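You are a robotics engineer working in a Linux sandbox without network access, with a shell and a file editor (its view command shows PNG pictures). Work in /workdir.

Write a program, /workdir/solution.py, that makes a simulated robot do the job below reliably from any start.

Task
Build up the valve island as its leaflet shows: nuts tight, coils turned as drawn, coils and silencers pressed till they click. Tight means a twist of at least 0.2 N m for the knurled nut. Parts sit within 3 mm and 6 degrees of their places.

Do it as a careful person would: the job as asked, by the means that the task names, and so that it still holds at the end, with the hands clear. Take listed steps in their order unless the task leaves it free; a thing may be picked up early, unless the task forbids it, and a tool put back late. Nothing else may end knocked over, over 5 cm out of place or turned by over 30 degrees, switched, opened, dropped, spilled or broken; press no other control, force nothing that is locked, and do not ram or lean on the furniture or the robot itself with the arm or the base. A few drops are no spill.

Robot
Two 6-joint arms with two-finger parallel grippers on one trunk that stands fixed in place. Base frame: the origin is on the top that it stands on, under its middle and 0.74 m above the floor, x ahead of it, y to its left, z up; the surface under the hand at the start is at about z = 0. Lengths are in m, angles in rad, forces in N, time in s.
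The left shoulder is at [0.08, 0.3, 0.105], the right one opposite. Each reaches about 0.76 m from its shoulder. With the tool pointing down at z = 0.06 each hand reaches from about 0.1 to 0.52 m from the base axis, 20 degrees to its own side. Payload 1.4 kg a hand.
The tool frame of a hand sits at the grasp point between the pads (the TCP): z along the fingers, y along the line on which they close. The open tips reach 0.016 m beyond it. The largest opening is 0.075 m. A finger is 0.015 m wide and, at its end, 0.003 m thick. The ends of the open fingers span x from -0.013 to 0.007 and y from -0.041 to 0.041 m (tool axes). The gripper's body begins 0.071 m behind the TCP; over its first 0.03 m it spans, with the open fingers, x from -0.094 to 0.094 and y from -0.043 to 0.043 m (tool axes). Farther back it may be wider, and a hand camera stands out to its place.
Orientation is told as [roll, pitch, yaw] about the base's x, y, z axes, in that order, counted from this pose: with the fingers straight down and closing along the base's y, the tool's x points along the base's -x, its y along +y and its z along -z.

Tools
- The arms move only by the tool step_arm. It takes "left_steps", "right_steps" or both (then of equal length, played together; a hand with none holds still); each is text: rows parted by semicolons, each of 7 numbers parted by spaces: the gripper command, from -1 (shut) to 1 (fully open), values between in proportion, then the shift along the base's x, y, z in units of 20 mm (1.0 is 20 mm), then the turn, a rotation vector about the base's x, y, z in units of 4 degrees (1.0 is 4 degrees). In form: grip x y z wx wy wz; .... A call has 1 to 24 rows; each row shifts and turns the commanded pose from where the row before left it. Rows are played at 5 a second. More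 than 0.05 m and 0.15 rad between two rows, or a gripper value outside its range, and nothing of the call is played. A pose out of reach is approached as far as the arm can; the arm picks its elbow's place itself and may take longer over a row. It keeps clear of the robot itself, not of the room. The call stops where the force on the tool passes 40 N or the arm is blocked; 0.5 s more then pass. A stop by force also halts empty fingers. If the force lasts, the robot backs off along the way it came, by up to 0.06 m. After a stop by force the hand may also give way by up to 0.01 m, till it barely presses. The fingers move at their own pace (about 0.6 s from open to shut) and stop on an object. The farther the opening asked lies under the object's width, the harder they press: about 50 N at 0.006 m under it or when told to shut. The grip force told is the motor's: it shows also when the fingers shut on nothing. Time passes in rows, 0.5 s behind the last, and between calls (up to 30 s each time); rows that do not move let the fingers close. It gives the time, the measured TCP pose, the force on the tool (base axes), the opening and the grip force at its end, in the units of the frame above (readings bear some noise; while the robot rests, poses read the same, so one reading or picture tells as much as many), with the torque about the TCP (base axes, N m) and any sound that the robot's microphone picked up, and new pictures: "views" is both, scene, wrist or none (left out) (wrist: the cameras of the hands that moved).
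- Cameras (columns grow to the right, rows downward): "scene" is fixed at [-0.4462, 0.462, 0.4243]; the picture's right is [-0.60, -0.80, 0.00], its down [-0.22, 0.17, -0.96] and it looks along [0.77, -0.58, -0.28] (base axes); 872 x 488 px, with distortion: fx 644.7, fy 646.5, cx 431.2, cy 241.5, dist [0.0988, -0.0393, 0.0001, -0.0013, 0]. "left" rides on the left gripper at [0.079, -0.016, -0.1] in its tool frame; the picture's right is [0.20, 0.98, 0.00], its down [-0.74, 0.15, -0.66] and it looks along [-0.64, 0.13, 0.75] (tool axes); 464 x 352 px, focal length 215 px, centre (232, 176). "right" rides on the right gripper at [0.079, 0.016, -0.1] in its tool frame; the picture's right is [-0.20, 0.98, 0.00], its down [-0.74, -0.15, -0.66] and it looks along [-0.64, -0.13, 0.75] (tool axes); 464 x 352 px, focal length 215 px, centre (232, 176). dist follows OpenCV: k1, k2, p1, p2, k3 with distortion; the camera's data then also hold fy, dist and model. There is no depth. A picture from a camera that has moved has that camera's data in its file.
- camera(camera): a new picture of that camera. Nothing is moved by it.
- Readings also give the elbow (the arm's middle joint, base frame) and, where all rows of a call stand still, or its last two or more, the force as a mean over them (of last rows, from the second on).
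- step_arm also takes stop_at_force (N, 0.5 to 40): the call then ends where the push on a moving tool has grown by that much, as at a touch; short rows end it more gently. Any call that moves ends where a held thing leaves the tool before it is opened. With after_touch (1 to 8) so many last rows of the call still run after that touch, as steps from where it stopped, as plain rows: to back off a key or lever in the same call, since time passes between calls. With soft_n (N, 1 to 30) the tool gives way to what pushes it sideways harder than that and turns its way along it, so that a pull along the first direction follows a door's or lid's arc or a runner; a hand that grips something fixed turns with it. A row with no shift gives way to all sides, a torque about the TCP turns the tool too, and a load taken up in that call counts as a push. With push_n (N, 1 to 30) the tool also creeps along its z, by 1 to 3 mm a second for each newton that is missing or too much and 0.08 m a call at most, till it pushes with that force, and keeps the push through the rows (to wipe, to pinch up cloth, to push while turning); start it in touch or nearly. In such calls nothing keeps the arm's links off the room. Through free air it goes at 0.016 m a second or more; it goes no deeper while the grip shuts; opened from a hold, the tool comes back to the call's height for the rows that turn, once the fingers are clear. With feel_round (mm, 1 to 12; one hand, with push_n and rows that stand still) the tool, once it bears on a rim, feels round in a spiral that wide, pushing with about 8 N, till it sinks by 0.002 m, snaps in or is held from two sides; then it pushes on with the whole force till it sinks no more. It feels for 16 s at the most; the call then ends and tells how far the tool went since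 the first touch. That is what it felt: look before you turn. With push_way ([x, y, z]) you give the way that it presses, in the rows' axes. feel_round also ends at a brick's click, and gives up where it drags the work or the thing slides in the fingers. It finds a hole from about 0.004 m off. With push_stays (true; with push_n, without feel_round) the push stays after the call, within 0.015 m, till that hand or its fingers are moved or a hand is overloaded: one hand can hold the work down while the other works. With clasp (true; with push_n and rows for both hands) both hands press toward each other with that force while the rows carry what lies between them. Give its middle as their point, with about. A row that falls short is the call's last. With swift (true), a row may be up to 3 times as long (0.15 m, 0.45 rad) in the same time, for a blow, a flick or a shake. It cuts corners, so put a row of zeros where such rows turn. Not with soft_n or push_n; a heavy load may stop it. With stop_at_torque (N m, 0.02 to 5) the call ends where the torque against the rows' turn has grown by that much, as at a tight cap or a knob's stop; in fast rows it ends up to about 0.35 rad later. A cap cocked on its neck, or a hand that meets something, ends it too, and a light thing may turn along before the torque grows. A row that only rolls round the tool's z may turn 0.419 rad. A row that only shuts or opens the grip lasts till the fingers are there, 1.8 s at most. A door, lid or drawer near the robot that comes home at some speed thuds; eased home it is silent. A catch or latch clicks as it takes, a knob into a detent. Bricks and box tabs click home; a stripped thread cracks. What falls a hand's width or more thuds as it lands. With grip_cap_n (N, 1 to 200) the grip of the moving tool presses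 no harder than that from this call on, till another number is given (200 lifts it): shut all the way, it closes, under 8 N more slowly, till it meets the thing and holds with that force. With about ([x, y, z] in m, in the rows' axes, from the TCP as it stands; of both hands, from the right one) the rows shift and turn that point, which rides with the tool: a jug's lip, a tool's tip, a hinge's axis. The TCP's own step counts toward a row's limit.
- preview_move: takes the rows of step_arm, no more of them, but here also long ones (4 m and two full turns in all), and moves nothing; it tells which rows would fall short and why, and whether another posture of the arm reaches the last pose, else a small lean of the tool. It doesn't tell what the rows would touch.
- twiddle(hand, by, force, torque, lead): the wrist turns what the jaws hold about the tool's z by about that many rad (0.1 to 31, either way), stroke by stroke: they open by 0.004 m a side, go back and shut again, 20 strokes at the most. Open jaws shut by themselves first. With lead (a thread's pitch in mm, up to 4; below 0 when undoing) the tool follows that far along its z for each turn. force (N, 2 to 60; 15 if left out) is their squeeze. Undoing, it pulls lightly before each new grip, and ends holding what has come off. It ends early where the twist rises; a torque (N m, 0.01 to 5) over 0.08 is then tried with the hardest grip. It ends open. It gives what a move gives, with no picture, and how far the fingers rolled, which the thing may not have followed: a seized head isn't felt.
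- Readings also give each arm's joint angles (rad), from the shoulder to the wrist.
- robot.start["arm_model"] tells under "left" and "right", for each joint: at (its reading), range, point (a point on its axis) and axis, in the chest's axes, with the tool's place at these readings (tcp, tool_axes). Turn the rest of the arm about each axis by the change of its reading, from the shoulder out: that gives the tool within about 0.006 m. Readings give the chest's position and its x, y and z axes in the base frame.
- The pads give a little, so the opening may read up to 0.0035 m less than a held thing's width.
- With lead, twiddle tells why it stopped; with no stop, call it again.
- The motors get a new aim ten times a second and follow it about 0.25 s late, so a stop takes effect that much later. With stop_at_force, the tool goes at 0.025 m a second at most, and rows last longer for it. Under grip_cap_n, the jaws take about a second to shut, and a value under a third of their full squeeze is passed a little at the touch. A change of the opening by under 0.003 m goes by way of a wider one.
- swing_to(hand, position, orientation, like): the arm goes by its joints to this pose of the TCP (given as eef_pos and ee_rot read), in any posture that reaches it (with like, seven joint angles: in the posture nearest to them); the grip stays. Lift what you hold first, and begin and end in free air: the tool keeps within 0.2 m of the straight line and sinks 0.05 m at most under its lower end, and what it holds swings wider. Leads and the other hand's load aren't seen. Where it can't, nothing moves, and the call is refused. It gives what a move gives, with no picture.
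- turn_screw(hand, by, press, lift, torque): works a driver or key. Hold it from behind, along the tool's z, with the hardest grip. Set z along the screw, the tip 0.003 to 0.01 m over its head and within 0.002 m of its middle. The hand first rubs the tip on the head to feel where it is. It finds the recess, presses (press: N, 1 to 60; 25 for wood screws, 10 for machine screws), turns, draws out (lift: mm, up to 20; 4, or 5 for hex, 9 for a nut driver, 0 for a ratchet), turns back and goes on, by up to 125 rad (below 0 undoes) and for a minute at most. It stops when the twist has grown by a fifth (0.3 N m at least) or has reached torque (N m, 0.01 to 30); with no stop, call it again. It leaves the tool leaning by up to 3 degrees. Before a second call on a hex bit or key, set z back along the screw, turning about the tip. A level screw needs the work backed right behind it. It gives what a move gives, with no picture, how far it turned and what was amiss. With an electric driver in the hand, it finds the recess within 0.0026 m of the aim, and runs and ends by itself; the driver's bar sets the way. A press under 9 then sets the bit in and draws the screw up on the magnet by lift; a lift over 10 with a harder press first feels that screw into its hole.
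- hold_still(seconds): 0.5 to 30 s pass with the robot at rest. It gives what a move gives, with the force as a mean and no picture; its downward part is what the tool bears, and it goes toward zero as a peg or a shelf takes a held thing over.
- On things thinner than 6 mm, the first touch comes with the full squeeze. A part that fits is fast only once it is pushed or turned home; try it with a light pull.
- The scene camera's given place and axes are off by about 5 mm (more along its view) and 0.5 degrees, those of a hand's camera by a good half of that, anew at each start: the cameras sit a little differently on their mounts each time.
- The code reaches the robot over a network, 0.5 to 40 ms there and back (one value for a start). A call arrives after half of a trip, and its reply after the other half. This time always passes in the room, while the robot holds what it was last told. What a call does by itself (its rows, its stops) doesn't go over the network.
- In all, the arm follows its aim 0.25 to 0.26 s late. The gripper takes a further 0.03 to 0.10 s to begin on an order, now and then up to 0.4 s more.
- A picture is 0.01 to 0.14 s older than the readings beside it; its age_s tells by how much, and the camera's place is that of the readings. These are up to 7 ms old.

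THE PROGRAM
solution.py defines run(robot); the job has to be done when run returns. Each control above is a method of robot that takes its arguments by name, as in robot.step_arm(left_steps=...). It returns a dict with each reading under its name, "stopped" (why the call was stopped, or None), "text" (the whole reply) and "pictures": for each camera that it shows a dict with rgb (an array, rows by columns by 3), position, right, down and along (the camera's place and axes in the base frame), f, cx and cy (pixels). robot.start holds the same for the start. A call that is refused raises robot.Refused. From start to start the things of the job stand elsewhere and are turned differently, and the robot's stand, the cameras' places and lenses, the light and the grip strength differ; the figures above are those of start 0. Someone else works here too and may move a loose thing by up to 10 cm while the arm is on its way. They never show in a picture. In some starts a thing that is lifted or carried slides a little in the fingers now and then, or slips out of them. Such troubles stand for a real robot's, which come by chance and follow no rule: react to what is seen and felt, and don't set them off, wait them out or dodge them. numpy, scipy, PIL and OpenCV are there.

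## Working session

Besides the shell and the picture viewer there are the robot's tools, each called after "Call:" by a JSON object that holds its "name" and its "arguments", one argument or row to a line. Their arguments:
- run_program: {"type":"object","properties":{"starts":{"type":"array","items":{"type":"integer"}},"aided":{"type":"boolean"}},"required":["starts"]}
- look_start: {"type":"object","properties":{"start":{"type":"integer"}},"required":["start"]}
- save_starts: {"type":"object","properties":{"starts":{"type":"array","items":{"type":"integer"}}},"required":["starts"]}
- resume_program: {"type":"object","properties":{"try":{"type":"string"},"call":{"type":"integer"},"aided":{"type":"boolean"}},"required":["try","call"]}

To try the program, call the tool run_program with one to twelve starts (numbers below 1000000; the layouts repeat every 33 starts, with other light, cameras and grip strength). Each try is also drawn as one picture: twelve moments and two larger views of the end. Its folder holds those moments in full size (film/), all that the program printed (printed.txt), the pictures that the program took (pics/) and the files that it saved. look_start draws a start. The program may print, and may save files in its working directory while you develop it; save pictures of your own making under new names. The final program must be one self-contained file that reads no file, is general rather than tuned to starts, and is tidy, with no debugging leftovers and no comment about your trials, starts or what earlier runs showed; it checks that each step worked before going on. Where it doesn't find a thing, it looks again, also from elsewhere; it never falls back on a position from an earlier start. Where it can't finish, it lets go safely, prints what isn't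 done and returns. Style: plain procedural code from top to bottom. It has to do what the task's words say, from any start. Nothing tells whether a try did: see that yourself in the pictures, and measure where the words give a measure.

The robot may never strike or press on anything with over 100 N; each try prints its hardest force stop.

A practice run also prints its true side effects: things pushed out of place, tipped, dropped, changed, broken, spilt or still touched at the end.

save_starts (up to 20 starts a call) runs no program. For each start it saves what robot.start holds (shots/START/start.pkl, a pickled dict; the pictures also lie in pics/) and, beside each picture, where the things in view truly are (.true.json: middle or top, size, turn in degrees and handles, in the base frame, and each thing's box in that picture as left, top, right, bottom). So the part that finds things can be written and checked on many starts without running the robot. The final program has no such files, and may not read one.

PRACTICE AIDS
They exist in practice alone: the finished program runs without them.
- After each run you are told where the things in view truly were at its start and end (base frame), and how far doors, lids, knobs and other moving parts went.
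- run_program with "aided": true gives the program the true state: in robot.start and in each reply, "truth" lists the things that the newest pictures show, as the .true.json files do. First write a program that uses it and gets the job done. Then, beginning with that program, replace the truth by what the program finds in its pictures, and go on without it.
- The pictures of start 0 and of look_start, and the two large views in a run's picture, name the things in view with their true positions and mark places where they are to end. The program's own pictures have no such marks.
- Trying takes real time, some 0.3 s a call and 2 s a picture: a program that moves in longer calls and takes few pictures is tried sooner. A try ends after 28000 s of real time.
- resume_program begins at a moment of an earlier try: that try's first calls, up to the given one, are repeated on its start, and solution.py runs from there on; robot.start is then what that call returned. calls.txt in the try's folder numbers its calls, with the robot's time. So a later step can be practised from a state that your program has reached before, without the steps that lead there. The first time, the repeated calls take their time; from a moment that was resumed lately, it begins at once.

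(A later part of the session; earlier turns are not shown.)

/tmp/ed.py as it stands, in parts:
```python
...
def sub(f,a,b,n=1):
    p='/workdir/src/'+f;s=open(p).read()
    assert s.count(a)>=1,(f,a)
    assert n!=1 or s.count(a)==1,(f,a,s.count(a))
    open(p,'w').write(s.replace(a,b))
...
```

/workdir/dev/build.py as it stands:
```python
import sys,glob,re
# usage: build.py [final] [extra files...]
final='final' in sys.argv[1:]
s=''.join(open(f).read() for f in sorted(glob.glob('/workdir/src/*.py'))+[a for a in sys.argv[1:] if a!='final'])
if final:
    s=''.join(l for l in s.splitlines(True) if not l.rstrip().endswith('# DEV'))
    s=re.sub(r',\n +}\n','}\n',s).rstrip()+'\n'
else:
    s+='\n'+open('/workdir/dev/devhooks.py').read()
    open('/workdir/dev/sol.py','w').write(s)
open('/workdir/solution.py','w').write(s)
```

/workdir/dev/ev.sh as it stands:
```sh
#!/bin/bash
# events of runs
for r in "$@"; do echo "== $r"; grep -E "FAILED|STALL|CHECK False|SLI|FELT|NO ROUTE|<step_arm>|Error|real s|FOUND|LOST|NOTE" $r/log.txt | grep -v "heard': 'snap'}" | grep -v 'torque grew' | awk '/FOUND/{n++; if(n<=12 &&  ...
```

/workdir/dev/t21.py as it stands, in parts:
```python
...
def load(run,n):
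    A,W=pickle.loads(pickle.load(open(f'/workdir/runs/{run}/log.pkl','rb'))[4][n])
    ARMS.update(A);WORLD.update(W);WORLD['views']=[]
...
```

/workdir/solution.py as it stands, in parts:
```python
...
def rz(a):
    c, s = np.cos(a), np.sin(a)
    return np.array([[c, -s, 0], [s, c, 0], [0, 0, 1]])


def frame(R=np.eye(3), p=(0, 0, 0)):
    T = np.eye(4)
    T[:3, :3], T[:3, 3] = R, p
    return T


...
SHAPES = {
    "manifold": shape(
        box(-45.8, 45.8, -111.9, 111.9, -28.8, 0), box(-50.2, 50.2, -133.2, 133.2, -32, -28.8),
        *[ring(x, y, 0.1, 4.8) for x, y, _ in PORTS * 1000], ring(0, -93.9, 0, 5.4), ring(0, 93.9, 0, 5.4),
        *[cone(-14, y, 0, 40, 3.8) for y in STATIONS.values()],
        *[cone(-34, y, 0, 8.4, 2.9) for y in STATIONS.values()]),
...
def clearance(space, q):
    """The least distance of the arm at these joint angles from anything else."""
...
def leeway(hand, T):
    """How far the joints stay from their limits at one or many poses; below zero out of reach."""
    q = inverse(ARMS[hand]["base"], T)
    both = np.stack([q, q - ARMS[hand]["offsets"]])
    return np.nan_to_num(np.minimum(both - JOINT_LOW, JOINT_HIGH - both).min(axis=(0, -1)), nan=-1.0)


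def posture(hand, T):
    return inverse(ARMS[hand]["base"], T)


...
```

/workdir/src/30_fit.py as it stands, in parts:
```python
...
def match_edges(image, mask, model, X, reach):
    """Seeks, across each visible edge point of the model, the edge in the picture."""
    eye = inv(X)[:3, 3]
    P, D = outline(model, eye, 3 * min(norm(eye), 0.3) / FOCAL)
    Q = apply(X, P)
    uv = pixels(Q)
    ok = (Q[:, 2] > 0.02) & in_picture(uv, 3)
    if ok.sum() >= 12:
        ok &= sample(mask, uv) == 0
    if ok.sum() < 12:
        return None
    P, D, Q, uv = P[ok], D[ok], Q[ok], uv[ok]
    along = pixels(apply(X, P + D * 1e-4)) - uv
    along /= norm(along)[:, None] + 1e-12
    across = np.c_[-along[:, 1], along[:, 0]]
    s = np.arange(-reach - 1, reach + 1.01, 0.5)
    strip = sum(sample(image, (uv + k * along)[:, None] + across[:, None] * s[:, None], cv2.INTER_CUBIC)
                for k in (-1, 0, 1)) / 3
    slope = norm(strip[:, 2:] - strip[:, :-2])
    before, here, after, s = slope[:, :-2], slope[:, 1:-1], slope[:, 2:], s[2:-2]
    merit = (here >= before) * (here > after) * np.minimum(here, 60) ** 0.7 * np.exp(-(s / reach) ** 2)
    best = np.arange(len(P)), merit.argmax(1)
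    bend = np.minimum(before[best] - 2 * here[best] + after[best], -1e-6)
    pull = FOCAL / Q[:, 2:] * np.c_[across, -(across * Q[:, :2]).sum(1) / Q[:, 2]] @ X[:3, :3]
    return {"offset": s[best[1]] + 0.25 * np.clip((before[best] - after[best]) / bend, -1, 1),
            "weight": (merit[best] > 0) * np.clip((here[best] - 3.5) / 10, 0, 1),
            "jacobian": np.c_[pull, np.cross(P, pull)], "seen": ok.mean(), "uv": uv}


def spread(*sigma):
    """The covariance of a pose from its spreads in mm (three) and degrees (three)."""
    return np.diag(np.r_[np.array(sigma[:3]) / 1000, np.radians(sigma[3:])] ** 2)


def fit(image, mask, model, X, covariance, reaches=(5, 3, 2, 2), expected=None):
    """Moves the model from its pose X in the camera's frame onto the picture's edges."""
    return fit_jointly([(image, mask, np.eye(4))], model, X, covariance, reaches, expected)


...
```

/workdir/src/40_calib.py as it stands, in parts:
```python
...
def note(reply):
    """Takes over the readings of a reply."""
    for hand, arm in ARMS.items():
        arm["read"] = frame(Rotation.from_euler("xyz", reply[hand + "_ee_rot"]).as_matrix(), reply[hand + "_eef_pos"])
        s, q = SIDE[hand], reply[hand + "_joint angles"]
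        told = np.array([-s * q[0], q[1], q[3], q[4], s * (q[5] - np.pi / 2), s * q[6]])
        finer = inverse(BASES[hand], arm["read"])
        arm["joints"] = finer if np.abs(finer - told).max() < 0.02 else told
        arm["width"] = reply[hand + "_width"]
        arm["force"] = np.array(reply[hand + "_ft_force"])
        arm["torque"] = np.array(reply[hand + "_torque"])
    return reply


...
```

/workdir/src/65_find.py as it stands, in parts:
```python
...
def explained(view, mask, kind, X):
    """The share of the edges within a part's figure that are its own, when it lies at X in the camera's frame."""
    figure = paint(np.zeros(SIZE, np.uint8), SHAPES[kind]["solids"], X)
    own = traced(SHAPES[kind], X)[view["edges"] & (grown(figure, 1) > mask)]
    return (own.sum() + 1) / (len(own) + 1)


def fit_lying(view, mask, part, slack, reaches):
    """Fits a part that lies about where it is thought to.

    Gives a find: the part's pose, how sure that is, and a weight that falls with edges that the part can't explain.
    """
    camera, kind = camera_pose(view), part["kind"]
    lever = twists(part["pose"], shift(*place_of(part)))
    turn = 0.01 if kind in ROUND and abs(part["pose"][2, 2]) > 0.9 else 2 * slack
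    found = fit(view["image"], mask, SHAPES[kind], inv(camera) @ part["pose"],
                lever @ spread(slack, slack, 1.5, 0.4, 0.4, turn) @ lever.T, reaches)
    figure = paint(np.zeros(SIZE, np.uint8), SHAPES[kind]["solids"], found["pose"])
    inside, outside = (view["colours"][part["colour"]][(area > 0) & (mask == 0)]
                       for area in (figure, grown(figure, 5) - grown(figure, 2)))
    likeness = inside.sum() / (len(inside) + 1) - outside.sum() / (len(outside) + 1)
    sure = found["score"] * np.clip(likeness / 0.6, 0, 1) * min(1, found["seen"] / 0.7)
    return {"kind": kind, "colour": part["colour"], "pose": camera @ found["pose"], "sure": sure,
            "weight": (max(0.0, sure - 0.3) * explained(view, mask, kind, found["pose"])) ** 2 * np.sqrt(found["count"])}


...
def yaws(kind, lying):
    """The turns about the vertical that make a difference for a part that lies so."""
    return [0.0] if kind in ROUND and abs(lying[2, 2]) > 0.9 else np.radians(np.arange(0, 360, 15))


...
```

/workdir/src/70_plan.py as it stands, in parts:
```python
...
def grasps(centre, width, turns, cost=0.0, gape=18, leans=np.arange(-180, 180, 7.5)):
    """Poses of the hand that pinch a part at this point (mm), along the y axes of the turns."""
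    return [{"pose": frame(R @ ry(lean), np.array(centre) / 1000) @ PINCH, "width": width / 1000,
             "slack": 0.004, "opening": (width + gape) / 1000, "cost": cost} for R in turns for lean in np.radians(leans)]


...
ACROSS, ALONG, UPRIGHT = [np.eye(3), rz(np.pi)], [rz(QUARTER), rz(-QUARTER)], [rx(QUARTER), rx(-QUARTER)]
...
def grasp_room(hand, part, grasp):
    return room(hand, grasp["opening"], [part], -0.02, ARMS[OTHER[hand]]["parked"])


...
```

```bash
cd /workdir && cat src/10_geometry.py; sed -n 74,160p src/60_look.py; python3 dev/build.py final; awk 'length>120{print FILENAME":"FNR": "length}' solution.py; wc solution.py; python3 -m pyflakes solution.py 2>&1 | head; python3 - <<'E'
import ast,re
s=open('/workdir/solution.py').read();t=ast.parse(s)
for n in t.body:
    names=[n.name] if isinstance(n,ast.FunctionDef) else [x.id for x in ast.walk(n) if isinstance(x,ast.Name) and isinstance(x.ctx,ast.Store) and x.id.isupper()] if isinstance(n,ast.Assign) else [a.asname or a.name for a in n.names] if isinstance(n,(ast.Import,ast.ImportFrom)) else []
    for m in names:
        if len(re.findall(r'\b'+m+r'\b',s))<2: print('unused',m)
for k in set(re.findall(r'"([a-z_ ]+)"[\]:]',s)):
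    if len(re.findall(r'"%s"|\b%s='%(k,k),s))<2: print('key once',k)
E
```

```text
"""Builds up the valve island: valves, knurled nuts, coils, silencers.

Frames: a hand's frame has x away from its camera, y along the closing line and z up the fingers. A part's
frame lies in its underside, with x toward the valve's pin or the coil's plug. The manifold's frame lies in
the middle of its top, with x toward its back. Shapes are written in mm, everything else is in m and rad.
"""
import functools
import itertools
import re

import cv2
import numpy as np
from scipy.optimize import least_squares
from scipy.spatial import ConvexHull
from scipy.spatial.distance import cdist
from scipy.spatial.transform import Rotation

SIDE = {"left": 1.0, "right": -1.0}
OTHER = {"left": "right", "right": "left"}
BASES = {hand: np.array([0.06, 0.3 * side, 0.105]) for hand, side in SIDE.items()}
OPEN = 0.075
JOINT_LOW = np.array([-2.2, -0.85, 0.45, -1.535, -1.535, -2.059])
JOINT_HIGH = np.array([2.2, 2.059, 3.054, 1.535, 1.535, 2.059])
DRAWN_BACK = np.array([0.0, -0.4, 1.75, 1.4, 0.0, 0.0])


# ---------------------------------------------------------------- frames and kinematics

def rx(a):
    c, s = np.cos(a), np.sin(a)
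    return np.array([[1, 0, 0], [0, c, -s], [0, s, c]])


def ry(a):
    c, s = np.cos(a), np.sin(a)
    return np.array([[c, 0, s], [0, 1, 0], [-s, 0, c]])


def rz(a):
    c, s = np.cos(a), np.sin(a)
    return np.array([[c, -s, 0], [s, c, 0], [0, 0, 1]])


def frame(R=np.eye(3), p=(0, 0, 0)):
    T = np.eye(4)
    T[:3, :3], T[:3, 3] = R, p
    return T


def shift(x=0.0, y=0.0, z=0.0):
    return frame(p=(x, y, z))


def inv(T):
    return frame(T[:3, :3].T, -T[:3, :3].T @ T[:3, 3])


def apply(T, P):
    return np.asarray(P) @ T[:3, :3].T + T[:3, 3]


def moved(T, d):
    """T after a shift d[:3] and a turn d[3:] in its own axes."""
    return T @ frame(cv2.Rodrigues(np.array(d[3:], float))[0], d[:3])


def delta(A, B):
    """The step d for which moved(A, d) is B."""
    T = inv(A) @ B
    return np.r_[T[:3, 3], Rotation.from_matrix(T[:3, :3]).as_rotvec()]


def yaw_of(T):
    return np.arctan2(T[1, 0] - T[0, 1], T[0, 0] + T[1, 1])


def tilt_of(T):
    return np.arccos(np.clip(T[2, 2], -1, 1))


def norm(v):
    return np.linalg.norm(v, axis=-1)


def links(base, q):
    """The frames of the six links and of the hand."""
    out, T = [], np.eye(4)
    for p, R in ((base, rz(q[0])), ((0.02, 0, 0), ry(q[1])), ((0, 0, 0.264), ry(q[2] - np.pi / 2)),
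                 ((0.245, 0, 0.06), ry(q[3] - np.pi / 2)), ((0, 0, -0.074), rx(q[4])), ((0, 0, 0), rz(q[5])),
                 ((-0.044, 0, -0.1663), np.eye(3))):
        T = T @ frame(R, p)
        out.append(T)
    return out


def forward(base, q):
    return links(base, q)[-1]


def inverse(base, T):
    """The joint angles for one or many poses of the hand; NaN beyond the arm's length."""
    x, y, z = np.moveaxis(T[..., :3, :] @ (0.044, 0, 0.1663, 1) - base, -1, 0)
    turn = np.arctan2(y, x)
    R = np.moveaxis(T, (-2, -1), (0, 1))
    ahead, aside = np.cos(turn) * R[0] + np.sin(turn) * R[1], np.cos(turn) * R[1] - np.sin(turn) * R[0]
    pitch = np.arctan2(ahead[2], R[2, 2])
    r, z = np.hypot(x, y) - 0.02 + 0.074 * np.sin(pitch), z + 0.074 * np.cos(pitch)
    upper, fore = 0.264, np.hypot(0.245, 0.06)
    cosine = (r * r + z * z - upper ** 2 - fore ** 2) / (2 * upper * fore)
    bend = np.arccos(np.where(np.abs(cosine) > 1, np.nan, cosine))
    shoulder = np.arctan2(r, z) - np.arctan2(fore * np.sin(bend), upper + fore * cosine)
    elbow = bend + np.arctan2(0.06, 0.245)
    return np.stack([turn, shoulder, elbow, np.pi + pitch - shoulder - elbow,
                     -np.arcsin(np.clip(aside[2], -1, 1)), np.arctan2(aside[0], aside[1])], axis=-1)


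def go_and_look(hand, merit, least):
    """Looks from the posture whose camera pose has the most merit, if that is worth it."""
    ARMS[hand]["grip"] = OPEN
    arm, chance, space = ARMS[hand], WORLD["chance"], room(hand)
    Q = chance.uniform((-1.9, -0.7, 0.8, -0.75, -0.25, -1.95), (1.9, 0.9, 2.4, 0.25, 0.25, 1.95), (1500, 6))
    Q[:, 3] += np.pi - Q[:, 1] - Q[:, 2]
    poses = [(q, forward(arm["base"], q)) for q in Q[Q[:, 3] < 1.42]]
    rated = [(merit(T @ arm["mount"]), q) for q, T in poses if 0.095 < T[2, 3] < 0.26]
    rated = sorted((r for r in rated if r[0] > least), key=lambda r: -r[0] / (6 + norm(r[1] - joints(hand))))
    for q in itertools.islice((q for _, q in rated if clearance(space, q) > 0.025), 3):
        if travel(hand, q, 0.025):
            return look(hand)
    return None


def keep(view):
    """Adds a view to what is known of the table."""
    WORLD["views"].append(view)
    view["fresh"] = True
    found = all(part["state"] != "placed" for part in WORLD["parts"]) and find_manifold(view)
    if found:
        add_sighting(view, found)
        if WORLD["manifold"] is None:
            seen = camera_pose(view) @ found["pose"]
            WORLD["manifold"] = frame(rz(yaw_of(seen)), (*seen[:2, 3], MANIFOLD_TOP))
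        calibrate()
    map_table()


def sweep(hand):
    """Looks over the arm's half of the table until all of it was seen twice."""
    mask, cells = grown(gripper_mask(hand, OPEN), 10), GRID[::3, ::3]
    half = (cells[..., 0] > 0) & (cells[..., 1] * SIDE[hand] > -0.03) & (norm(cells - BASES[hand]) < 0.68)
    half &= norm(cells - BASES[hand] * (1, 1, 0)) > 0.06
    for _ in range(14):
        looks, inside = WORLD["looks"][::3, ::3], WORLD["open"][::3, ::3]
        need = half * ((looks == 0) * (inside > -0.06) + (inside > 0.01) * (2 - looks).clip(0) ** 2)
        P, need = cells[need > 0], need[need > 0]
        view = len(P) and go_and_look(hand, lambda camera: need @ in_sight(camera, mask, P, 0.45)[0], 10)
        if not view:
            break
        keep(view)


def look_at(hand, point, distance, earlier=()):
    """Looks at a point from about this distance, and otherwise than from the earlier camera poses."""
    mask = grown(gripper_mask(hand, OPEN), 20)

    def merit(camera):
        seen, uv = in_sight(camera, mask, np.array([point]), 0.45)
        novelty = min([1.0] + [norm(delta(camera, other) * (5, 5, 5, 1, 1, 1)) for other in earlier if seen[0]])
        off = np.r_[(uv[0] - (232, 100)) / (200, 110), (norm(camera[:3, 3] - point) - distance) / 0.12]
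        return seen[0] * novelty / (1 + off @ off)

    return go_and_look(hand, merit, 0.02)


def survey():
    """Draws both arms back, calibrates them and maps the table."""
    first = {hand: look(hand, WORLD["robot"].start["pictures"][hand]) for hand in SIDE}
    for hand in SIDE:
        play(hand, [forward(BASES[hand], q) for q in between(joints(hand), DRAWN_BACK, 0.06)])
    for hand in SIDE:
        view = look(hand)
        calibrate_mount(hand, [first[hand], view])
        keep(look(hand, view))
    for hand in SIDE:
        sweep(hand)
        park(hand)
    for hand in SIDE if WORLD["manifold"] is not None else ():
        calibrate_mount(hand, [view for view in WORLD["views"] if view["hand"] == hand])
        for _ in range(6):
            earlier = [camera_pose(s) for s in WORLD["sightings"] if s["hand"] == hand and norm(s["pose"][:3, 3]) < 0.3]
            view = len(earlier) < 6 and look_at(hand, WORLD["manifold"][:3, 3], 0.19, earlier)
            if not view:
                break
            keep(view)
        park(hand)


solution.py:372: 122
solution.py:563: 122
solution.py:1090: 121
solution.py:1115: 121
solution.py:1158: 122
solution.py:1337: 122
solution.py:1360: 122
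solution.py:1476: 123
solution.py:1493: 121
solution.py:1736: 122
solution.py:2109: 121
solution.py:2129: 123
  2167  13567 104966 solution.py
python3.13: No module named pyflakes
key once _ee_rot
key once _joint angles
key once force
key once uv
key once _eef_pos
key once _steps
key once _ft_force
key once _torque
key once _width
```

```bash
cd /workdir && awk 'length>120{print FNR": "$0}' solution.py
```

```text
372:         matches = list(filter(None, (match_edges(image, mask, model, into @ X, reach) for image, mask, into in pictures)))
563:         fits.append(fit(view["image"], view["mask"], SHAPES["manifold"], X, spread(10, 10, 10, 3, 3, 3), (5, 4, 3, 2, 2)))
1090:             "weight": (max(0.0, sure - 0.3) * explained(view, mask, kind, found["pose"])) ** 2 * np.sqrt(found["count"])}
1115:                 guesses = [lay_over(view, mask, blob, kind, place @ frame(rz(yaw)) @ lying) for yaw in yaws(kind, lying)]
1158: # ---------------------------------------------------------------- finding a part that lies anyhow on or against something
1337:              "slack": 0.004, "opening": (width + gape) / 1000, "cost": cost} for R in turns for lean in np.radians(leans)]
1360:                  *[grasp for x in (-5, 5) for grasp in grasps((x, 0, 30), 16, ACROSS[:1], 0.6, 12, range(-125, 130, 5))]],
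1476:         choices.append((total.argmin(1), np.where(seated, 1, onward.argmin(0)[release]), np.where(seated, every, release)))
1493:     """What it costs that the hand has little room for this grasp, can't see the part, or has failed with one like it."""
1736:     return leeway(hand, T) > 0 and clearance(dict(grasp_room(hand, part, grasp), floor=-0.002), posture(hand, T)) > -0.004
2109:     """Brings a part of the step's sort onto its seat, first of all one that lies on the island. Tells whether it did."""
2129:     """Looks over the coils and silencers. Those that are out of place, or all if one was heard to pop, are put on anew."""
```

```bash
cd /workdir && ls shots; python3 - <<'E'
import cv2,numpy as np,json,glob
ims=[]
for k in sorted(map(int,__import__('os').listdir('shots'))):
    f=glob.glob(f'shots/{k}/pics/*scene.png')[0]
    t=json.load(open(f.replace('.png','.true.json')))
    T=t if isinstance(t,list) else t.get('things') or list(t.values())[0]
    b=[x for x in T if 'leaflet' in x['name']]
    im=cv2.imread(f)
    if not b: print(k,'none');continue
    key=[q for q in b[0] if 'box' in q][0];l,tp,r,bt=map(int,b[0][key])
    c=cv2.resize(im[max(tp,0):bt,max(l,0):r],(300,220),interpolation=cv2.INTER_CUBIC)
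    ims.append(cv2.putText(c,str(k),(3,15),0,.6,(0,0,255),2))
ims+=[ims[0]*0]*(-len(ims)%5)
cv2.imwrite('/tmp/t.png',np.vstack([np.hstack(ims[i:i+5]) for i in range(0,len(ims),5)]))
E
```

```text
0
1
10
11
12
13
14
15
16
17
18
19
2
3
4
5
6
7
8
9
```

View /tmp/t.png

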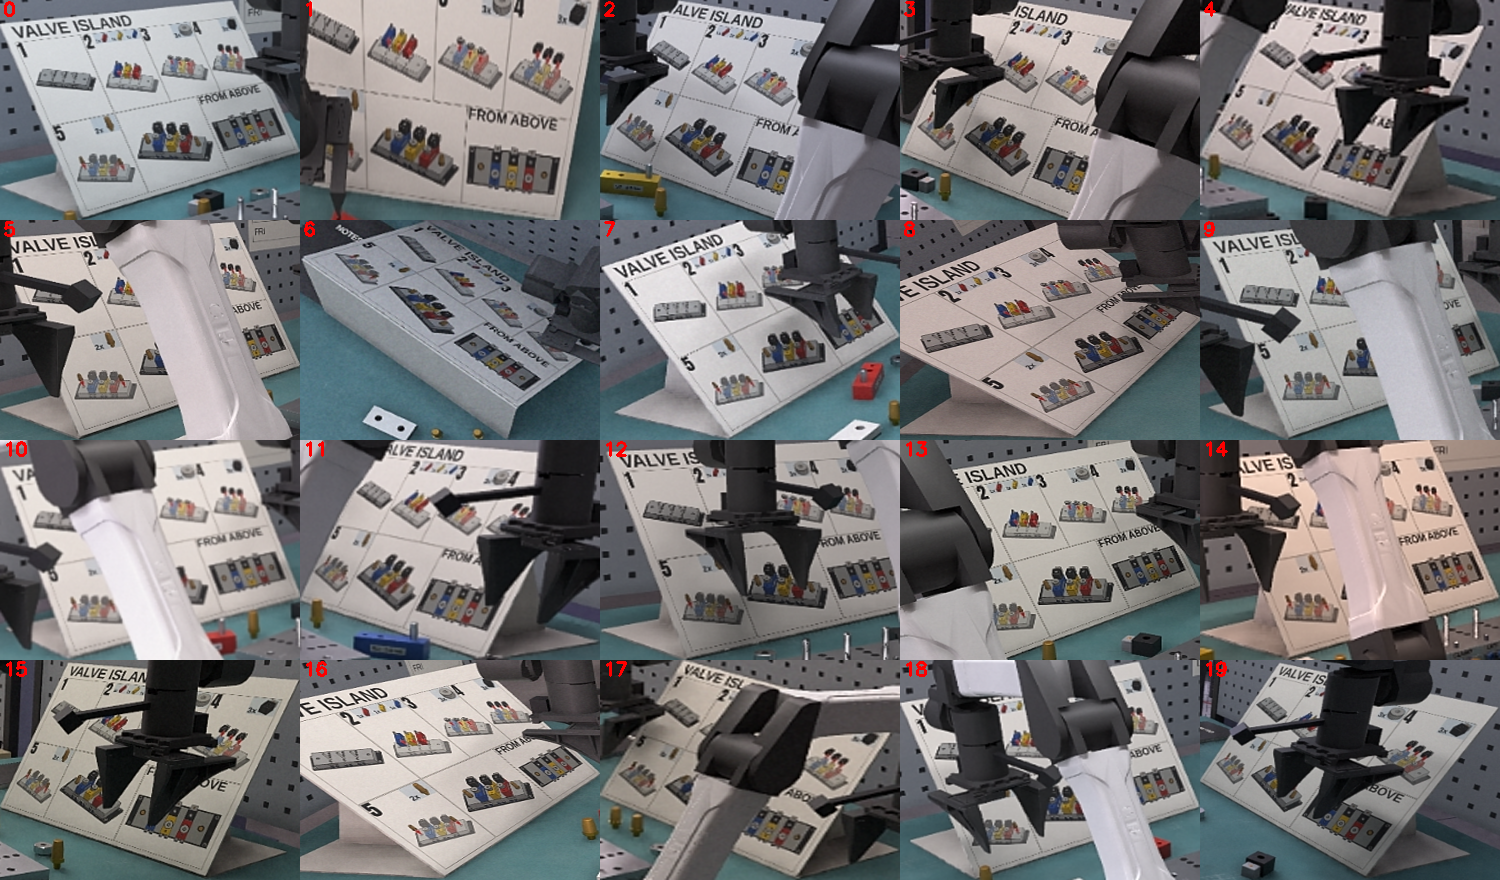

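```bash
cd /workdir/dev; cat > /tmp/e.py <<'E'
from ed import *
sub('30_fit.py','''        matches = list(filter(None, (match_edges(image, mask, model, into @ X, reach) for image, mask, into in pictures)))
''','''        matches = [match_edges(image, mask, model, into @ X, reach) for image, mask, into in pictures]
        matches = [match for match in matches if match]
''')
sub('30_fit.py','''"seen": ok.mean(), "uv": uv}''','''"seen": ok.mean(),
            "uv": uv,  # DEV
            }''')
sub('40_calib.py','''        fits.append(fit(view["image"], view["mask"], SHAPES["manifold"], X, spread(10, 10, 10, 3, 3, 3), (5, 4, 3, 2, 2)))''',
'''        fits.append(fit(view["image"], view["mask"], SHAPES["manifold"], X, spread(10, 10, 10, 3, 3, 3),
                        (5, 4, 3, 2, 2)))''')
sub('40_calib.py','''np.array(reply[hand + "_ft_force"])''','''np.array(reply[hand + "_ft_force"])  # DEV''')
sub('65_find.py','''    return {"kind": kind, "colour": part["colour"], "pose": camera @ found["pose"], "sure": sure,
            "weight": (max(0.0, sure - 0.3) * explained(view, mask, kind, found["pose"])) ** 2 * np.sqrt(found["count"])}''',
'''    weight = (max(0.0, sure - 0.3) * explained(view, mask, kind, found["pose"])) ** 2 * np.sqrt(found["count"])
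    return {"kind": kind, "colour": part["colour"], "pose": camera @ found["pose"], "sure": sure, "weight": weight}''')
sub('65_find.py','''place @ frame(rz(yaw)) @ lying) for yaw in yaws(kind, lying)]''','''place @ frame(rz(a)) @ lying) for a in yaws(kind, lying)]''')
sub('67_hunt.py','finding a part that lies anyhow on or against something','finding a part that lies on or against something')
sub('70_plan.py','''             "slack": 0.004, "opening": (width + gape) / 1000, "cost": cost} for R in turns for lean in np.radians(leans)]''',
'''             "slack": 0.004, "opening": (width + gape) / 1000, "cost": cost}
            for R in turns for lean in np.radians(leans)]''')
sub('70_plan.py','''                 *[grasp for x in (-5, 5) for grasp in grasps((x, 0, 30), 16, ACROSS[:1], 0.6, 12, range(-125, 130, 5))]],''',
'''                 *grasps((-5, 0, 30), 16, ACROSS[:1], 0.6, 12, range(-125, 130, 5)),
                 *grasps((5, 0, 30), 16, ACROSS[:1], 0.6, 12, range(-125, 130, 5))],''')
sub('70_plan.py','''        choices.append((total.argmin(1), np.where(seated, 1, onward.argmin(0)[release]), np.where(seated, every, release)))''',
'''        choices.append((total.argmin(1), np.where(seated, 1, onward.argmin(0)[release]),
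                        np.where(seated, every, release)))''')
sub('70_plan.py',"What it costs that the hand has little room for this grasp, can't see the part, or has failed with one like it.","What it costs that the hand has little room for this grasp, can't see the part, or has failed with it.")
sub('80_handle.py','''    return leeway(hand, T) > 0 and clearance(dict(grasp_room(hand, part, grasp), floor=-0.002), posture(hand, T)) > -0.004''',
'''    space = dict(grasp_room(hand, part, grasp), floor=-0.002)
    return leeway(hand, T) > 0 and clearance(space, posture(hand, T)) > -0.004''')
sub('90_run.py',"Brings a part of the step's sort onto its seat, first of all one that lies on the island. Tells whether it did.","Brings a part of the step's sort onto its seat, a stray one on the island first. Tells whether it did.")
sub('90_run.py',"Looks over the coils and silencers. Those that are out of place, or all if one was heard to pop, are put on anew.","Looks over the coils and silencers. Those out of place, or all if one was heard to pop, are put on anew.")
E
PYTHONPATH=. python3 /tmp/e.py; cd ..; python3 dev/build.py final; awk 'length>120{print FNR": "$0}' solution.py; python3 -c "import ast;ast.parse(open('solution.py').read())"; grep -n "DEV\|log(\|show(\|snap(" solution.py | head; python3 dev/build.py
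```

```text
859:    level = np.log(cv2.GaussianBlur(np.asarray(rgb, np.float32), (0, 0), 0.9) + 6)
```

Call:
{"name": "run_program", "arguments": {
  "starts": [70,73,74,75,81,82,83,84,85],
  "aided": true
}}

```text
start 70: the program ran to its end; ended at 1494 s after 709 calls; force stops 0; side effects: none; picture: runs/033_start70/film.png
truly, at the start (base frame, m): blue valve middle [0.126, -0.082, 0.026], turned 99.0 degrees; yellow valve middle [0.258, 0.134, 0.026], turned -106.0 degrees; red valve middle [0.136, 0.164, 0.026], turned -29.0 degrees; knurled nut middle [0.353, -0.304, 0.008], turned -150.0 degrees; solenoid coil middle [0.4, -0.2, 0.013], turned -43.0 degrees; knurled nut middle [0.145, -0.314, 0.008], turned 57.0 degrees; solenoid coil middle [0.177, -0.192, 0.013], turned -14.0 degrees; knurled nut middle [0.219, -0.357, 0.008], turned -6.0 degrees; solenoid coil middle [0.355, -0.421, 0.013], turned -122.0 degrees; silencer middle [0.396, 0.02, 0.022], turned -162.0 degrees; silencer middle [0.084, 0.146, 0.009], turned -153.0 degrees; silencer stand middle [0.365, 0.155, 0.009], turned -90.0 degrees; leaflet middle [0.559, -0.056, 0.133], turned -91.0 degrees; notebook middle [0.64, 0.4, 0.007], turned -82.0 degrees
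truly, at the end (base frame, m): blue valve middle [0.29, -0.019, 0.058], turned -89.0 degrees; yellow valve middle [0.29, -0.07, 0.058], turned -90.0 degrees; red valve middle [0.29, -0.12, 0.058], turned -90.0 degrees; knurled nut middle [0.276, -0.02, 0.068], turned -102.0 degrees; solenoid coil middle [0.326, -0.07, 0.073], turned -90.0 degrees; knurled nut middle [0.276, -0.12, 0.068], turned -84.0 degrees; solenoid coil middle [0.326, -0.12, 0.073], turned -90.0 degrees; knurled nut middle [0.276, -0.07, 0.068], turned 162.0 degrees; solenoid coil middle [0.326, -0.019, 0.073], turned -90.0 degrees; silencer middle [0.29, 0.024, 0.043], turned 178.0 degrees; silencer middle [0.29, -0.164, 0.043], turned -16.0 degrees; silencer stand middle [0.365, 0.155, 0.009], turned -90.0 degrees; leaflet middle [0.559, -0.056, 0.133], turned -91.0 degrees
The valve island is built.

start 73: the program ran to its end; ended at 1309 s after 663 calls; force stops 0; side effects: none; picture: runs/033_start73/film.png
truly, at the start (base frame, m): blue valve middle [0.067, 0.464, 0.026], turned 38.0 degrees; yellow valve middle [0.284, 0.641, 0.026], turned 4.0 degrees; red valve middle [0.388, 0.285, 0.026], turned 19.0 degrees; knurled nut middle [0.39, 0.189, 0.008], turned 46.0 degrees; solenoid coil middle [0.377, -0.047, 0.013], turned -67.0 degrees; solenoid coil middle [0.375, 0.064, 0.013], turned -73.0 degrees; solenoid coil middle [0.08, 0.087, 0.013], turned 30.0 degrees; silencer middle [0.158, 0.366, 0.022], turned 108.0 degrees; silencer middle [0.292, 0.382, 0.022], turned 38.0 degrees; leaflet middle [0.552, 0.288, 0.133], turned -93.0 degrees; silencer stand middle [0.315, 0.455, 0.009], turned -90.0 degrees
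truly, at the end (base frame, m): blue valve middle [0.24, 0.28, 0.058], turned -90.0 degrees; yellow valve middle [0.24, 0.23, 0.058], turned -90.0 degrees; red valve middle [0.24, 0.18, 0.058], turned -90.0 degrees; knurled nut middle [0.226, 0.28, 0.068], turned 126.0 degrees; solenoid coil middle [0.276, 0.23, 0.073], turned -90.0 degrees; knurled nut middle [0.226, 0.18, 0.068], turned 23.0 degrees; solenoid coil middle [0.276, 0.28, 0.073], turned -90.0 degrees; knurled nut middle [0.226, 0.23, 0.068], turned 78.0 degrees; solenoid coil middle [0.276, 0.18, 0.073], turned -90.0 degrees; silencer middle [0.24, 0.136, 0.043], turned -68.0 degrees; silencer middle [0.24, 0.324, 0.043], turned -22.0 degrees; silencer stand middle [0.315, 0.455, 0.009], turned -90.0 degrees; leaflet middle [0.552, 0.288, 0.133], turned -93.0 degrees
The valve island is built.

start 74: the program ran to its end; ended at 1415 s after 919 calls; force stops 0; side effects: none; picture: runs/033_start74/film.png
truly, at the start (base frame, m): blue valve middle [0.158, 0.617, 0.026], turned 59.0 degrees; red valve middle [0.139, 0.531, 0.026], turned -102.0 degrees; knurled nut middle [0.244, -0.041, 0.008], turned -102.0 degrees; solenoid coil middle [0.114, 0.184, 0.013], turned 136.0 degrees; knurled nut middle [0.244, -0.092, 0.008], turned -64.0 degrees; solenoid coil middle [0.178, -0.085, 0.013], turned -83.0 degrees; knurled nut middle [0.364, 0.3, 0.008], turned -144.0 degrees; solenoid coil middle [0.316, -0.035, 0.013], turned 130.0 degrees; silencer middle [0.19, 0.388, 0.022], turned -92.0 degrees; leaflet middle [0.586, 0.319, 0.133], turned -103.0 degrees; silencer stand middle [0.365, 0.505, 0.009], turned -90.0 degrees
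truly, at the end (base frame, m): blue valve middle [0.29, 0.33, 0.058], turned -90.0 degrees; yellow valve middle [0.29, 0.28, 0.058], turned -90.0 degrees; red valve middle [0.29, 0.23, 0.058], turned -90.0 degrees; knurled nut middle [0.276, 0.33, 0.068], turned 47.0 degrees; solenoid coil middle [0.326, 0.23, 0.073], turned -90.0 degrees; knurled nut middle [0.276, 0.28, 0.068], turned -136.0 degrees; solenoid coil middle [0.326, 0.33, 0.073], turned -91.0 degrees; knurled nut middle [0.276, 0.23, 0.068], turned 60.0 degrees; solenoid coil middle [0.326, 0.28, 0.073], turned -90.0 degrees; silencer middle [0.29, 0.186, 0.043], turned 28.0 degrees; silencer middle [0.29, 0.374, 0.043], turned -62.0 degrees; silencer stand middle [0.365, 0.505, 0.009], turned -90.0 degrees; leaflet middle [0.586, 0.319, 0.133], turned -103.0 degrees
The valve island is built.

start 75: the program ran to its end; ended at 1272 s after 705 calls; force stops 0; side effects: none; picture: runs/033_start75/film.png
truly, at the start (base frame, m): blue valve middle [0.267, 0.205, 0.026], turned -99.0 degrees; yellow valve middle [0.195, 0.296, 0.026], turned 73.0 degrees; red valve middle [0.394, 0.347, 0.026], turned 171.0 degrees; knurled nut middle [0.379, -0.11, 0.008], turned -50.0 degrees; solenoid coil middle [0.401, -0.181, 0.013], turned -57.0 degrees; knurled nut middle [0.232, -0.239, 0.008], turned -76.0 degrees; solenoid coil middle [0.173, -0.199, 0.013], turned 64.0 degrees; solenoid coil middle [0.191, -0.413, 0.013], turned -109.0 degrees; silencer middle [0.476, 0.231, 0.022], turned -29.0 degrees; silencer stand middle [0.365, 0.205, 0.009], turned -90.0 degrees; leaflet middle [0.591, -0.126, 0.133], turned -97.0 degrees; notebook middle [0.64, 0.45, 0.007], turned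 -82.0 degrees
truly, at the end (base frame, m): blue valve middle [0.29, 0.03, 0.058], turned -90.0 degrees; yellow valve middle [0.29, -0.02, 0.058], turned -90.0 degrees; red valve middle [0.29, -0.07, 0.058], turned -90.0 degrees; knurled nut middle [0.276, -0.02, 0.068], turned 139.0 degrees; solenoid coil middle [0.326, 0.03, 0.073], turned -90.0 degrees; knurled nut middle [0.276, 0.03, 0.068], turned 41.0 degrees; solenoid coil middle [0.326, -0.02, 0.073], turned -90.0 degrees; knurled nut middle [0.276, -0.07, 0.068], turned 85.0 degrees; solenoid coil middle [0.326, -0.07, 0.073], turned -90.0 degrees; silencer middle [0.29, 0.074, 0.043], turned 85.0 degrees; silencer middle [0.29, -0.114, 0.043], turned -58.0 degrees; silencer stand middle [0.365, 0.205, 0.009], turned -90.0 degrees; leaflet middle [0.591, -0.126, 0.133], turned -97.0 degrees
The valve island is built.

start 81: the program ran to its end; ended at 1201 s after 644 calls; force stops 0; side effects: none; picture: runs/033_start81/film.png
truly, at the start (base frame, m): blue valve middle [0.183, 0.071, 0.026], turned -129.0 degrees; yellow valve middle [0.432, 0.247, 0.026], turned -55.0 degrees; red valve middle [0.123, -0.089, 0.026], turned 72.0 degrees; knurled nut middle [0.41, -0.108, 0.008], turned -25.0 degrees; solenoid coil middle [0.413, -0.376, 0.013], turned -110.0 degrees; knurled nut middle [0.13, -0.211, 0.008], turned 36.0 degrees; solenoid coil middle [0.205, -0.335, 0.013], turned -92.0 degrees; knurled nut middle [0.352, -0.397, 0.008], turned 92.0 degrees; solenoid coil middle [0.151, -0.45, 0.013], turned 159.0 degrees; silencer middle [0.395, 0.012, 0.022], turned -13.0 degrees; silencer middle [0.394, -0.166, 0.022], turned 44.0 degrees; silencer stand middle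 [0.365, 0.105, 0.009], turned -90.0 degrees; notebook middle [0.64, 0.35, 0.007], turned -82.0 degrees; leaflet middle [0.61, -0.056, 0.133], turned -80.0 degrees
truly, at the end (base frame, m): blue valve middle [0.29, -0.07, 0.058], turned -90.0 degrees; yellow valve middle [0.29, -0.12, 0.058], turned -90.0 degrees; red valve middle [0.29, -0.17, 0.058], turned -90.0 degrees; knurled nut middle [0.276, -0.17, 0.068], turned 170.0 degrees; solenoid coil middle [0.326, -0.07, 0.073], turned -90.0 degrees; knurled nut middle [0.276, -0.12, 0.068], turned -29.0 degrees; solenoid coil middle [0.326, -0.17, 0.073], turned -90.0 degrees; knurled nut middle [0.276, -0.07, 0.068], turned -34.0 degrees; solenoid coil middle [0.326, -0.119, 0.073], turned -90.0 degrees; silencer middle [0.29, -0.214, 0.043], turned 167.0 degrees; silencer middle [0.29, -0.026, 0.043], turned -136.0 degrees; silencer stand middle [0.365, 0.105, 0.009], turned -90.0 degrees; notebook middle [0.64, 0.35, 0.007], turned -82.0 degrees; leaflet middle [0.61, -0.056, 0.133], turned -80.0 degrees
The valve island is built.

start 82: the program ran to its end; ended at 1207 s after 621 calls; force stops 0; side effects: none; picture: runs/033_start82/film.png
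truly, at the start (base frame, m): blue valve middle [0.089, 0.53, 0.026], turned 133.0 degrees; yellow valve middle [0.301, 0.612, 0.026], turned -109.0 degrees; red valve middle [0.397, 0.304, 0.026], turned 157.0 degrees; solenoid coil middle [0.124, -0.016, 0.013], turned -37.0 degrees; knurled nut middle [0.421, 0.21, 0.008], turned -119.0 degrees; solenoid coil middle [0.305, 0.07, 0.013], turned -65.0 degrees; knurled nut middle [0.347, -0.006, 0.008], turned 104.0 degrees; solenoid coil middle [0.407, 0.047, 0.013], turned 103.0 degrees; silencer middle [0.424, 0.402, 0.022], turned -82.0 degrees; silencer middle [0.259, 0.689, 0.022], turned -118.0 degrees; leaflet middle [0.609, 0.292, 0.133], turned -100.0 degrees; silencer stand middle [0.365, 0.505, 0.009], turned -90.0 degrees
truly, at the end (base frame, m): blue valve middle [0.29, 0.33, 0.058], turned -90.0 degrees; yellow valve middle [0.29, 0.28, 0.058], turned -90.0 degrees; red valve middle [0.29, 0.23, 0.058], turned -90.0 degrees; knurled nut middle [0.276, 0.33, 0.068], turned -174.0 degrees; solenoid coil middle [0.326, 0.28, 0.073], turned -90.0 degrees; knurled nut middle [0.276, 0.28, 0.068], turned -31.0 degrees; solenoid coil middle [0.326, 0.33, 0.073], turned -90.0 degrees; knurled nut middle [0.276, 0.23, 0.068], turned -109.0 degrees; solenoid coil middle [0.326, 0.23, 0.073], turned -90.0 degrees; silencer middle [0.29, 0.374, 0.043], turned -112.0 degrees; silencer middle [0.29, 0.186, 0.043], turned -48.0 degrees; silencer stand middle [0.365, 0.505, 0.009], turned -90.0 degrees; leaflet middle [0.609, 0.292, 0.133], turned -100.0 degrees
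The valve island is built.

start 83: the program ran to its end; ended at 1428 s after 733 calls; force stops 0; side effects: none; picture: runs/033_start83/film.png
truly, at the start (base frame, m): blue valve middle [0.098, 0.464, 0.026], turned 100.0 degrees; yellow valve middle [0.329, 0.439, 0.026], turned -167.0 degrees; red valve middle [0.132, 0.21, 0.026], turned 31.0 degrees; knurled nut middle [0.352, 0.048, 0.008], turned -42.0 degrees; solenoid coil middle [0.234, -0.241, 0.013], turned -26.0 degrees; knurled nut middle [0.277, -0.105, 0.008], turned 173.0 degrees; solenoid coil middle [0.098, 0.046, 0.013], turned -19.0 degrees; knurled nut middle [0.143, -0.037, 0.008], turned 161.0 degrees; solenoid coil middle [0.381, -0.214, 0.013], turned -98.0 degrees; silencer middle [0.361, 0.169, 0.022], turned -97.0 degrees; silencer middle [0.367, 0.125, 0.022], turned 37.0 degrees; silencer stand middle [0.315, 0.305, 0.009], turned -90.0 degrees; leaflet middle [0.53, 0.098, 0.133], turned -87.0 degrees; notebook middle [0.59, 0.55, 0.007], turned -82.0 degrees
truly, at the end (base frame, m): blue valve middle [0.24, 0.13, 0.058], turned -90.0 degrees; yellow valve middle [0.24, 0.08, 0.058], turned -90.0 degrees; red valve middle [0.24, 0.029, 0.058], turned -90.0 degrees; knurled nut middle [0.226, 0.08, 0.068], turned 26.0 degrees; solenoid coil middle [0.276, 0.13, 0.073], turned -90.0 degrees; knurled nut middle [0.226, 0.03, 0.068], turned 12.0 degrees; solenoid coil middle [0.276, 0.029, 0.073], turned -90.0 degrees; knurled nut middle [0.226, 0.13, 0.068], turned -67.0 degrees; solenoid coil middle [0.276, 0.08, 0.073], turned -90.0 degrees; silencer middle [0.24, 0.174, 0.043], turned -137.0 degrees; silencer middle [0.24, -0.014, 0.043], turned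 -174.0 degrees; silencer stand middle [0.315, 0.305, 0.009], turned -90.0 degrees; leaflet middle [0.53, 0.098, 0.133], turned -87.0 degrees
The valve island is built.

start 84: the program ran to its end; ended at 1190 s after 610 calls; force stops 0; side effects: none; picture: runs/033_start84/film.png
truly, at the start (base frame, m): blue valve middle [0.267, 0.276, 0.026], turned -155.0 degrees; red valve middle [0.433, 0.074, 0.026], turned -79.0 degrees; knurled nut middle [0.198, -0.032, 0.008], turned 51.0 degrees; solenoid coil middle [0.178, -0.151, 0.013], turned 42.0 degrees; knurled nut middle [0.27, -0.138, 0.008], turned 21.0 degrees; solenoid coil middle [0.312, -0.264, 0.013], turned -119.0 degrees; knurled nut middle [0.167, 0.039, 0.008], turned 32.0 degrees; solenoid coil middle [0.427, -0.126, 0.013], turned -39.0 degrees; silencer middle [0.454, 0.317, 0.022], turned -145.0 degrees; silencer middle [0.367, 0.447, 0.022], turned 144.0 degrees; silencer stand middle [0.365, 0.255, 0.009], turned -90.0 degrees; leaflet middle [0.607, 0.109, 0.133], turned -86.0 degrees; notebook middle [0.64, 0.5, 0.007], turned -82.0 degrees
truly, at the end (base frame, m): blue valve middle [0.29, 0.08, 0.058], turned -90.0 degrees; yellow valve middle [0.29, 0.03, 0.058], turned -90.0 degrees; red valve middle [0.29, -0.02, 0.058], turned -90.0 degrees; knurled nut middle [0.276, 0.03, 0.068], turned 30.0 degrees; solenoid coil middle [0.326, -0.02, 0.073], turned -90.0 degrees; knurled nut middle [0.276, -0.02, 0.068], turned -142.0 degrees; solenoid coil middle [0.326, 0.08, 0.073], turned -90.0 degrees; knurled nut middle [0.276, 0.08, 0.068], turned 18.0 degrees; solenoid coil middle [0.326, 0.03, 0.073], turned -90.0 degrees; silencer middle [0.29, -0.064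, 0.043], turned -55.0 degrees; silencer middle [0.29, 0.124, 0.043], turned -86.0 degrees; silencer stand middle [0.365, 0.255, 0.009], turned -90.0 degrees; leaflet middle [0.607, 0.109, 0.133], turned -86.0 degrees
The valve island is built.

start 85: the program ran to its end; ended at 1261 s after 657 calls; force stops 0; side effects: none; picture: runs/033_start85/film.png
truly, at the start (base frame, m): blue valve middle [0.137, 0.149, 0.026], turned 146.0 degrees; yellow valve middle [0.213, 0.267, 0.026], turned -68.0 degrees; red valve middle [0.41, 0.191, 0.026], turned -45.0 degrees; knurled nut middle [0.148, -0.012, 0.008], turned -98.0 degrees; knurled nut middle [0.364, -0.087, 0.008], turned 35.0 degrees; solenoid coil middle [0.351, -0.292, 0.013], turned 117.0 degrees; solenoid coil middle [0.148, -0.237, 0.013], turned 68.0 degrees; silencer middle [0.349, -0.026, 0.022], turned -76.0 degrees; silencer stand middle [0.315, 0.155, 0.009], turned -90.0 degrees; leaflet middle [0.561, -0.134, 0.133], turned -86.0 degrees; notebook middle [0.59, 0.4, 0.007], turned -82.0 degrees
truly, at the end (base frame, m): blue valve middle [0.24, -0.02, 0.058], turned -90.0 degrees; yellow valve middle [0.24, -0.07, 0.058], turned -90.0 degrees; red valve middle [0.24, -0.12, 0.058], turned -90.0 degrees; knurled nut middle [0.226, -0.07, 0.068], turned -129.0 degrees; solenoid coil middle [0.276, -0.02, 0.073], turned -90.0 degrees; knurled nut middle [0.226, -0.12, 0.068], turned 4.0 degrees; solenoid coil middle [0.276, -0.07, 0.073], turned -90.0 degrees; knurled nut middle [0.226, -0.02, 0.068], turned -130.0 degrees; solenoid coil middle [0.276, -0.12, 0.073], turned -90.0 degrees; silencer middle [0.24, 0.024, 0.043], turned -144.0 degrees; silencer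 middle [0.24, -0.164, 0.043], turned -46.0 degrees; silencer stand middle [0.315, 0.155, 0.009], turned -90.0 degrees; leaflet middle [0.561, -0.134, 0.133], turned -86.0 degrees; notebook middle [0.59, 0.4, 0.007], turned -82.0 degrees
The valve island is built.
```

```bash
cd /workdir
N=22 dev/ev.sh runs/033_start*; grep -h TWIST runs/033_start*/log.txt | sed -E 's/.*TWIST \[([^]]*)\].*/\1/' | awk '{print $3}' | sort -n | tr '\n' ' '
```

```text
== runs/033_start70
[182]   SLID
[585]   PICK FAILED
[676] FOUND yellow silencer [ 85.03 144.17   8.83] tilt 94.88 3.759 0.8732
[695]   SLID
[708] NOTE inspected 2 False []
[709] real s 1187 cpu 154.6
== runs/033_start73
[362]   SLID
[603]   SLIPPED [241.69 139.37  80.81]
[606]   PUT FAILED
[633] FOUND by hunt silencer [242.16 136.74  43.72] tilt 0.1328 0.6997
[643]    <step_arm> {'heard': 'pop'}
[662] NOTE inspected 2 False []
[663] real s 1149 cpu 176.9
== runs/033_start74
[818]    <step_arm> {'left hand out of reach, approached as far as the arm can': "row 9 (row 9: the arm would meet the robot's body; short by 0.007 m and 0.0 rad)"}
[820]    <step_arm> {'left hand out of reach, approached as far as the arm can': "row 4 (row 4: the arm would meet the robot's body; short by 0.006 m and 0.0 rad)"}
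[822]    <step_arm> {'left hand out of reach, approached as far as the arm can': "row 1 (row 1: the arm would meet the robot's body; short by 0.005 m and 0.0 rad)"}
[824]    <step_arm> {'left hand out of reach, approached as far as the arm can': "row 2 (row 2: the arm would meet the robot's body; short by 0.006 m and 0.0 rad)"}
[825]   PICK FAILED
[904]   SLID
[918] NOTE inspected 2 False []
[919] real s 1118 cpu 116.9
== runs/033_start75
[161]    <step_arm> {'stopped': 'stopped in row 8 (left hand): the held thing left the tool; the commanded pose is now the measured one'}
[161]   SLIPPED [282.48 416.89  61.93]
[164]   PUT FAILED
[168] FOUND yellow valve [286.86 413.21  24.96] tilt 0.1661 5.636 0.9831
[686]   SLID
[688]   SLID
[704] NOTE inspected 2 False []
[705] real s 1030 cpu 104.1
== runs/033_start81
[643] NOTE inspected 2 False []
[644] real s 862.9 cpu 83.71
== runs/033_start82
[620] NOTE inspected 1 False []
[621] real s 925.2 cpu 86.9
== runs/033_start83
[732] NOTE inspected 2 False []
[733] real s 1095 cpu 93.48
== runs/033_start84
[592]   SLID
[609] NOTE inspected 2 False []
[610] real s 897.2 cpu 93.01
== runs/033_start85
[589]   SLID
[591]   SLID
[593]   SLID
[616]   SLID
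[620]   SLID
[622]   SLID
[625]    <step_arm> {'stopped': "stopped in row 6 (right hand): the force on the tool changed by as much as was asked; the commanded pose now lies on the row's line, as f
[626]   SLID
[626]   STALL [  8.5  -1.6  12.   -0.2 -18.9   0.7] [ 1.19 -0.21 -2.13]
[631]   SLID
[634]    <step_arm> {'stopped': "stopped in row 7 (right hand): the force on the tool changed by as much as was asked; the commanded pose now lies on the row's line, as f
[635]   STALL [-0.2 -0.   7.9  0.1  0.2 -0. ] [-1.53  0.28  2.65]
[656] NOTE inspected 1 False []
[657] real s 1023 cpu 115.1
0.15 0.17 0.18 0.19 0.2 0.22 0.23 0.23 0.24 0.25 0.25 0.25 0.25 0.26 0.27 0.27 0.27 0.27 0.28 0.28 0.28 0.28 0.29 0.29 0.29 0.3 0.3 0.3 0.31 0.31 0.31 0.32 0.33 0.33 0.33 0.34 0.34 0.34 0.36 0.36 0.36 0.37 0.38 0.39 0.4 0.4 0.4 0.41 0.41 0.42 0.43 0.43 0.45 0.45 0.45 0.46 0.46 0.49 0.5 
```

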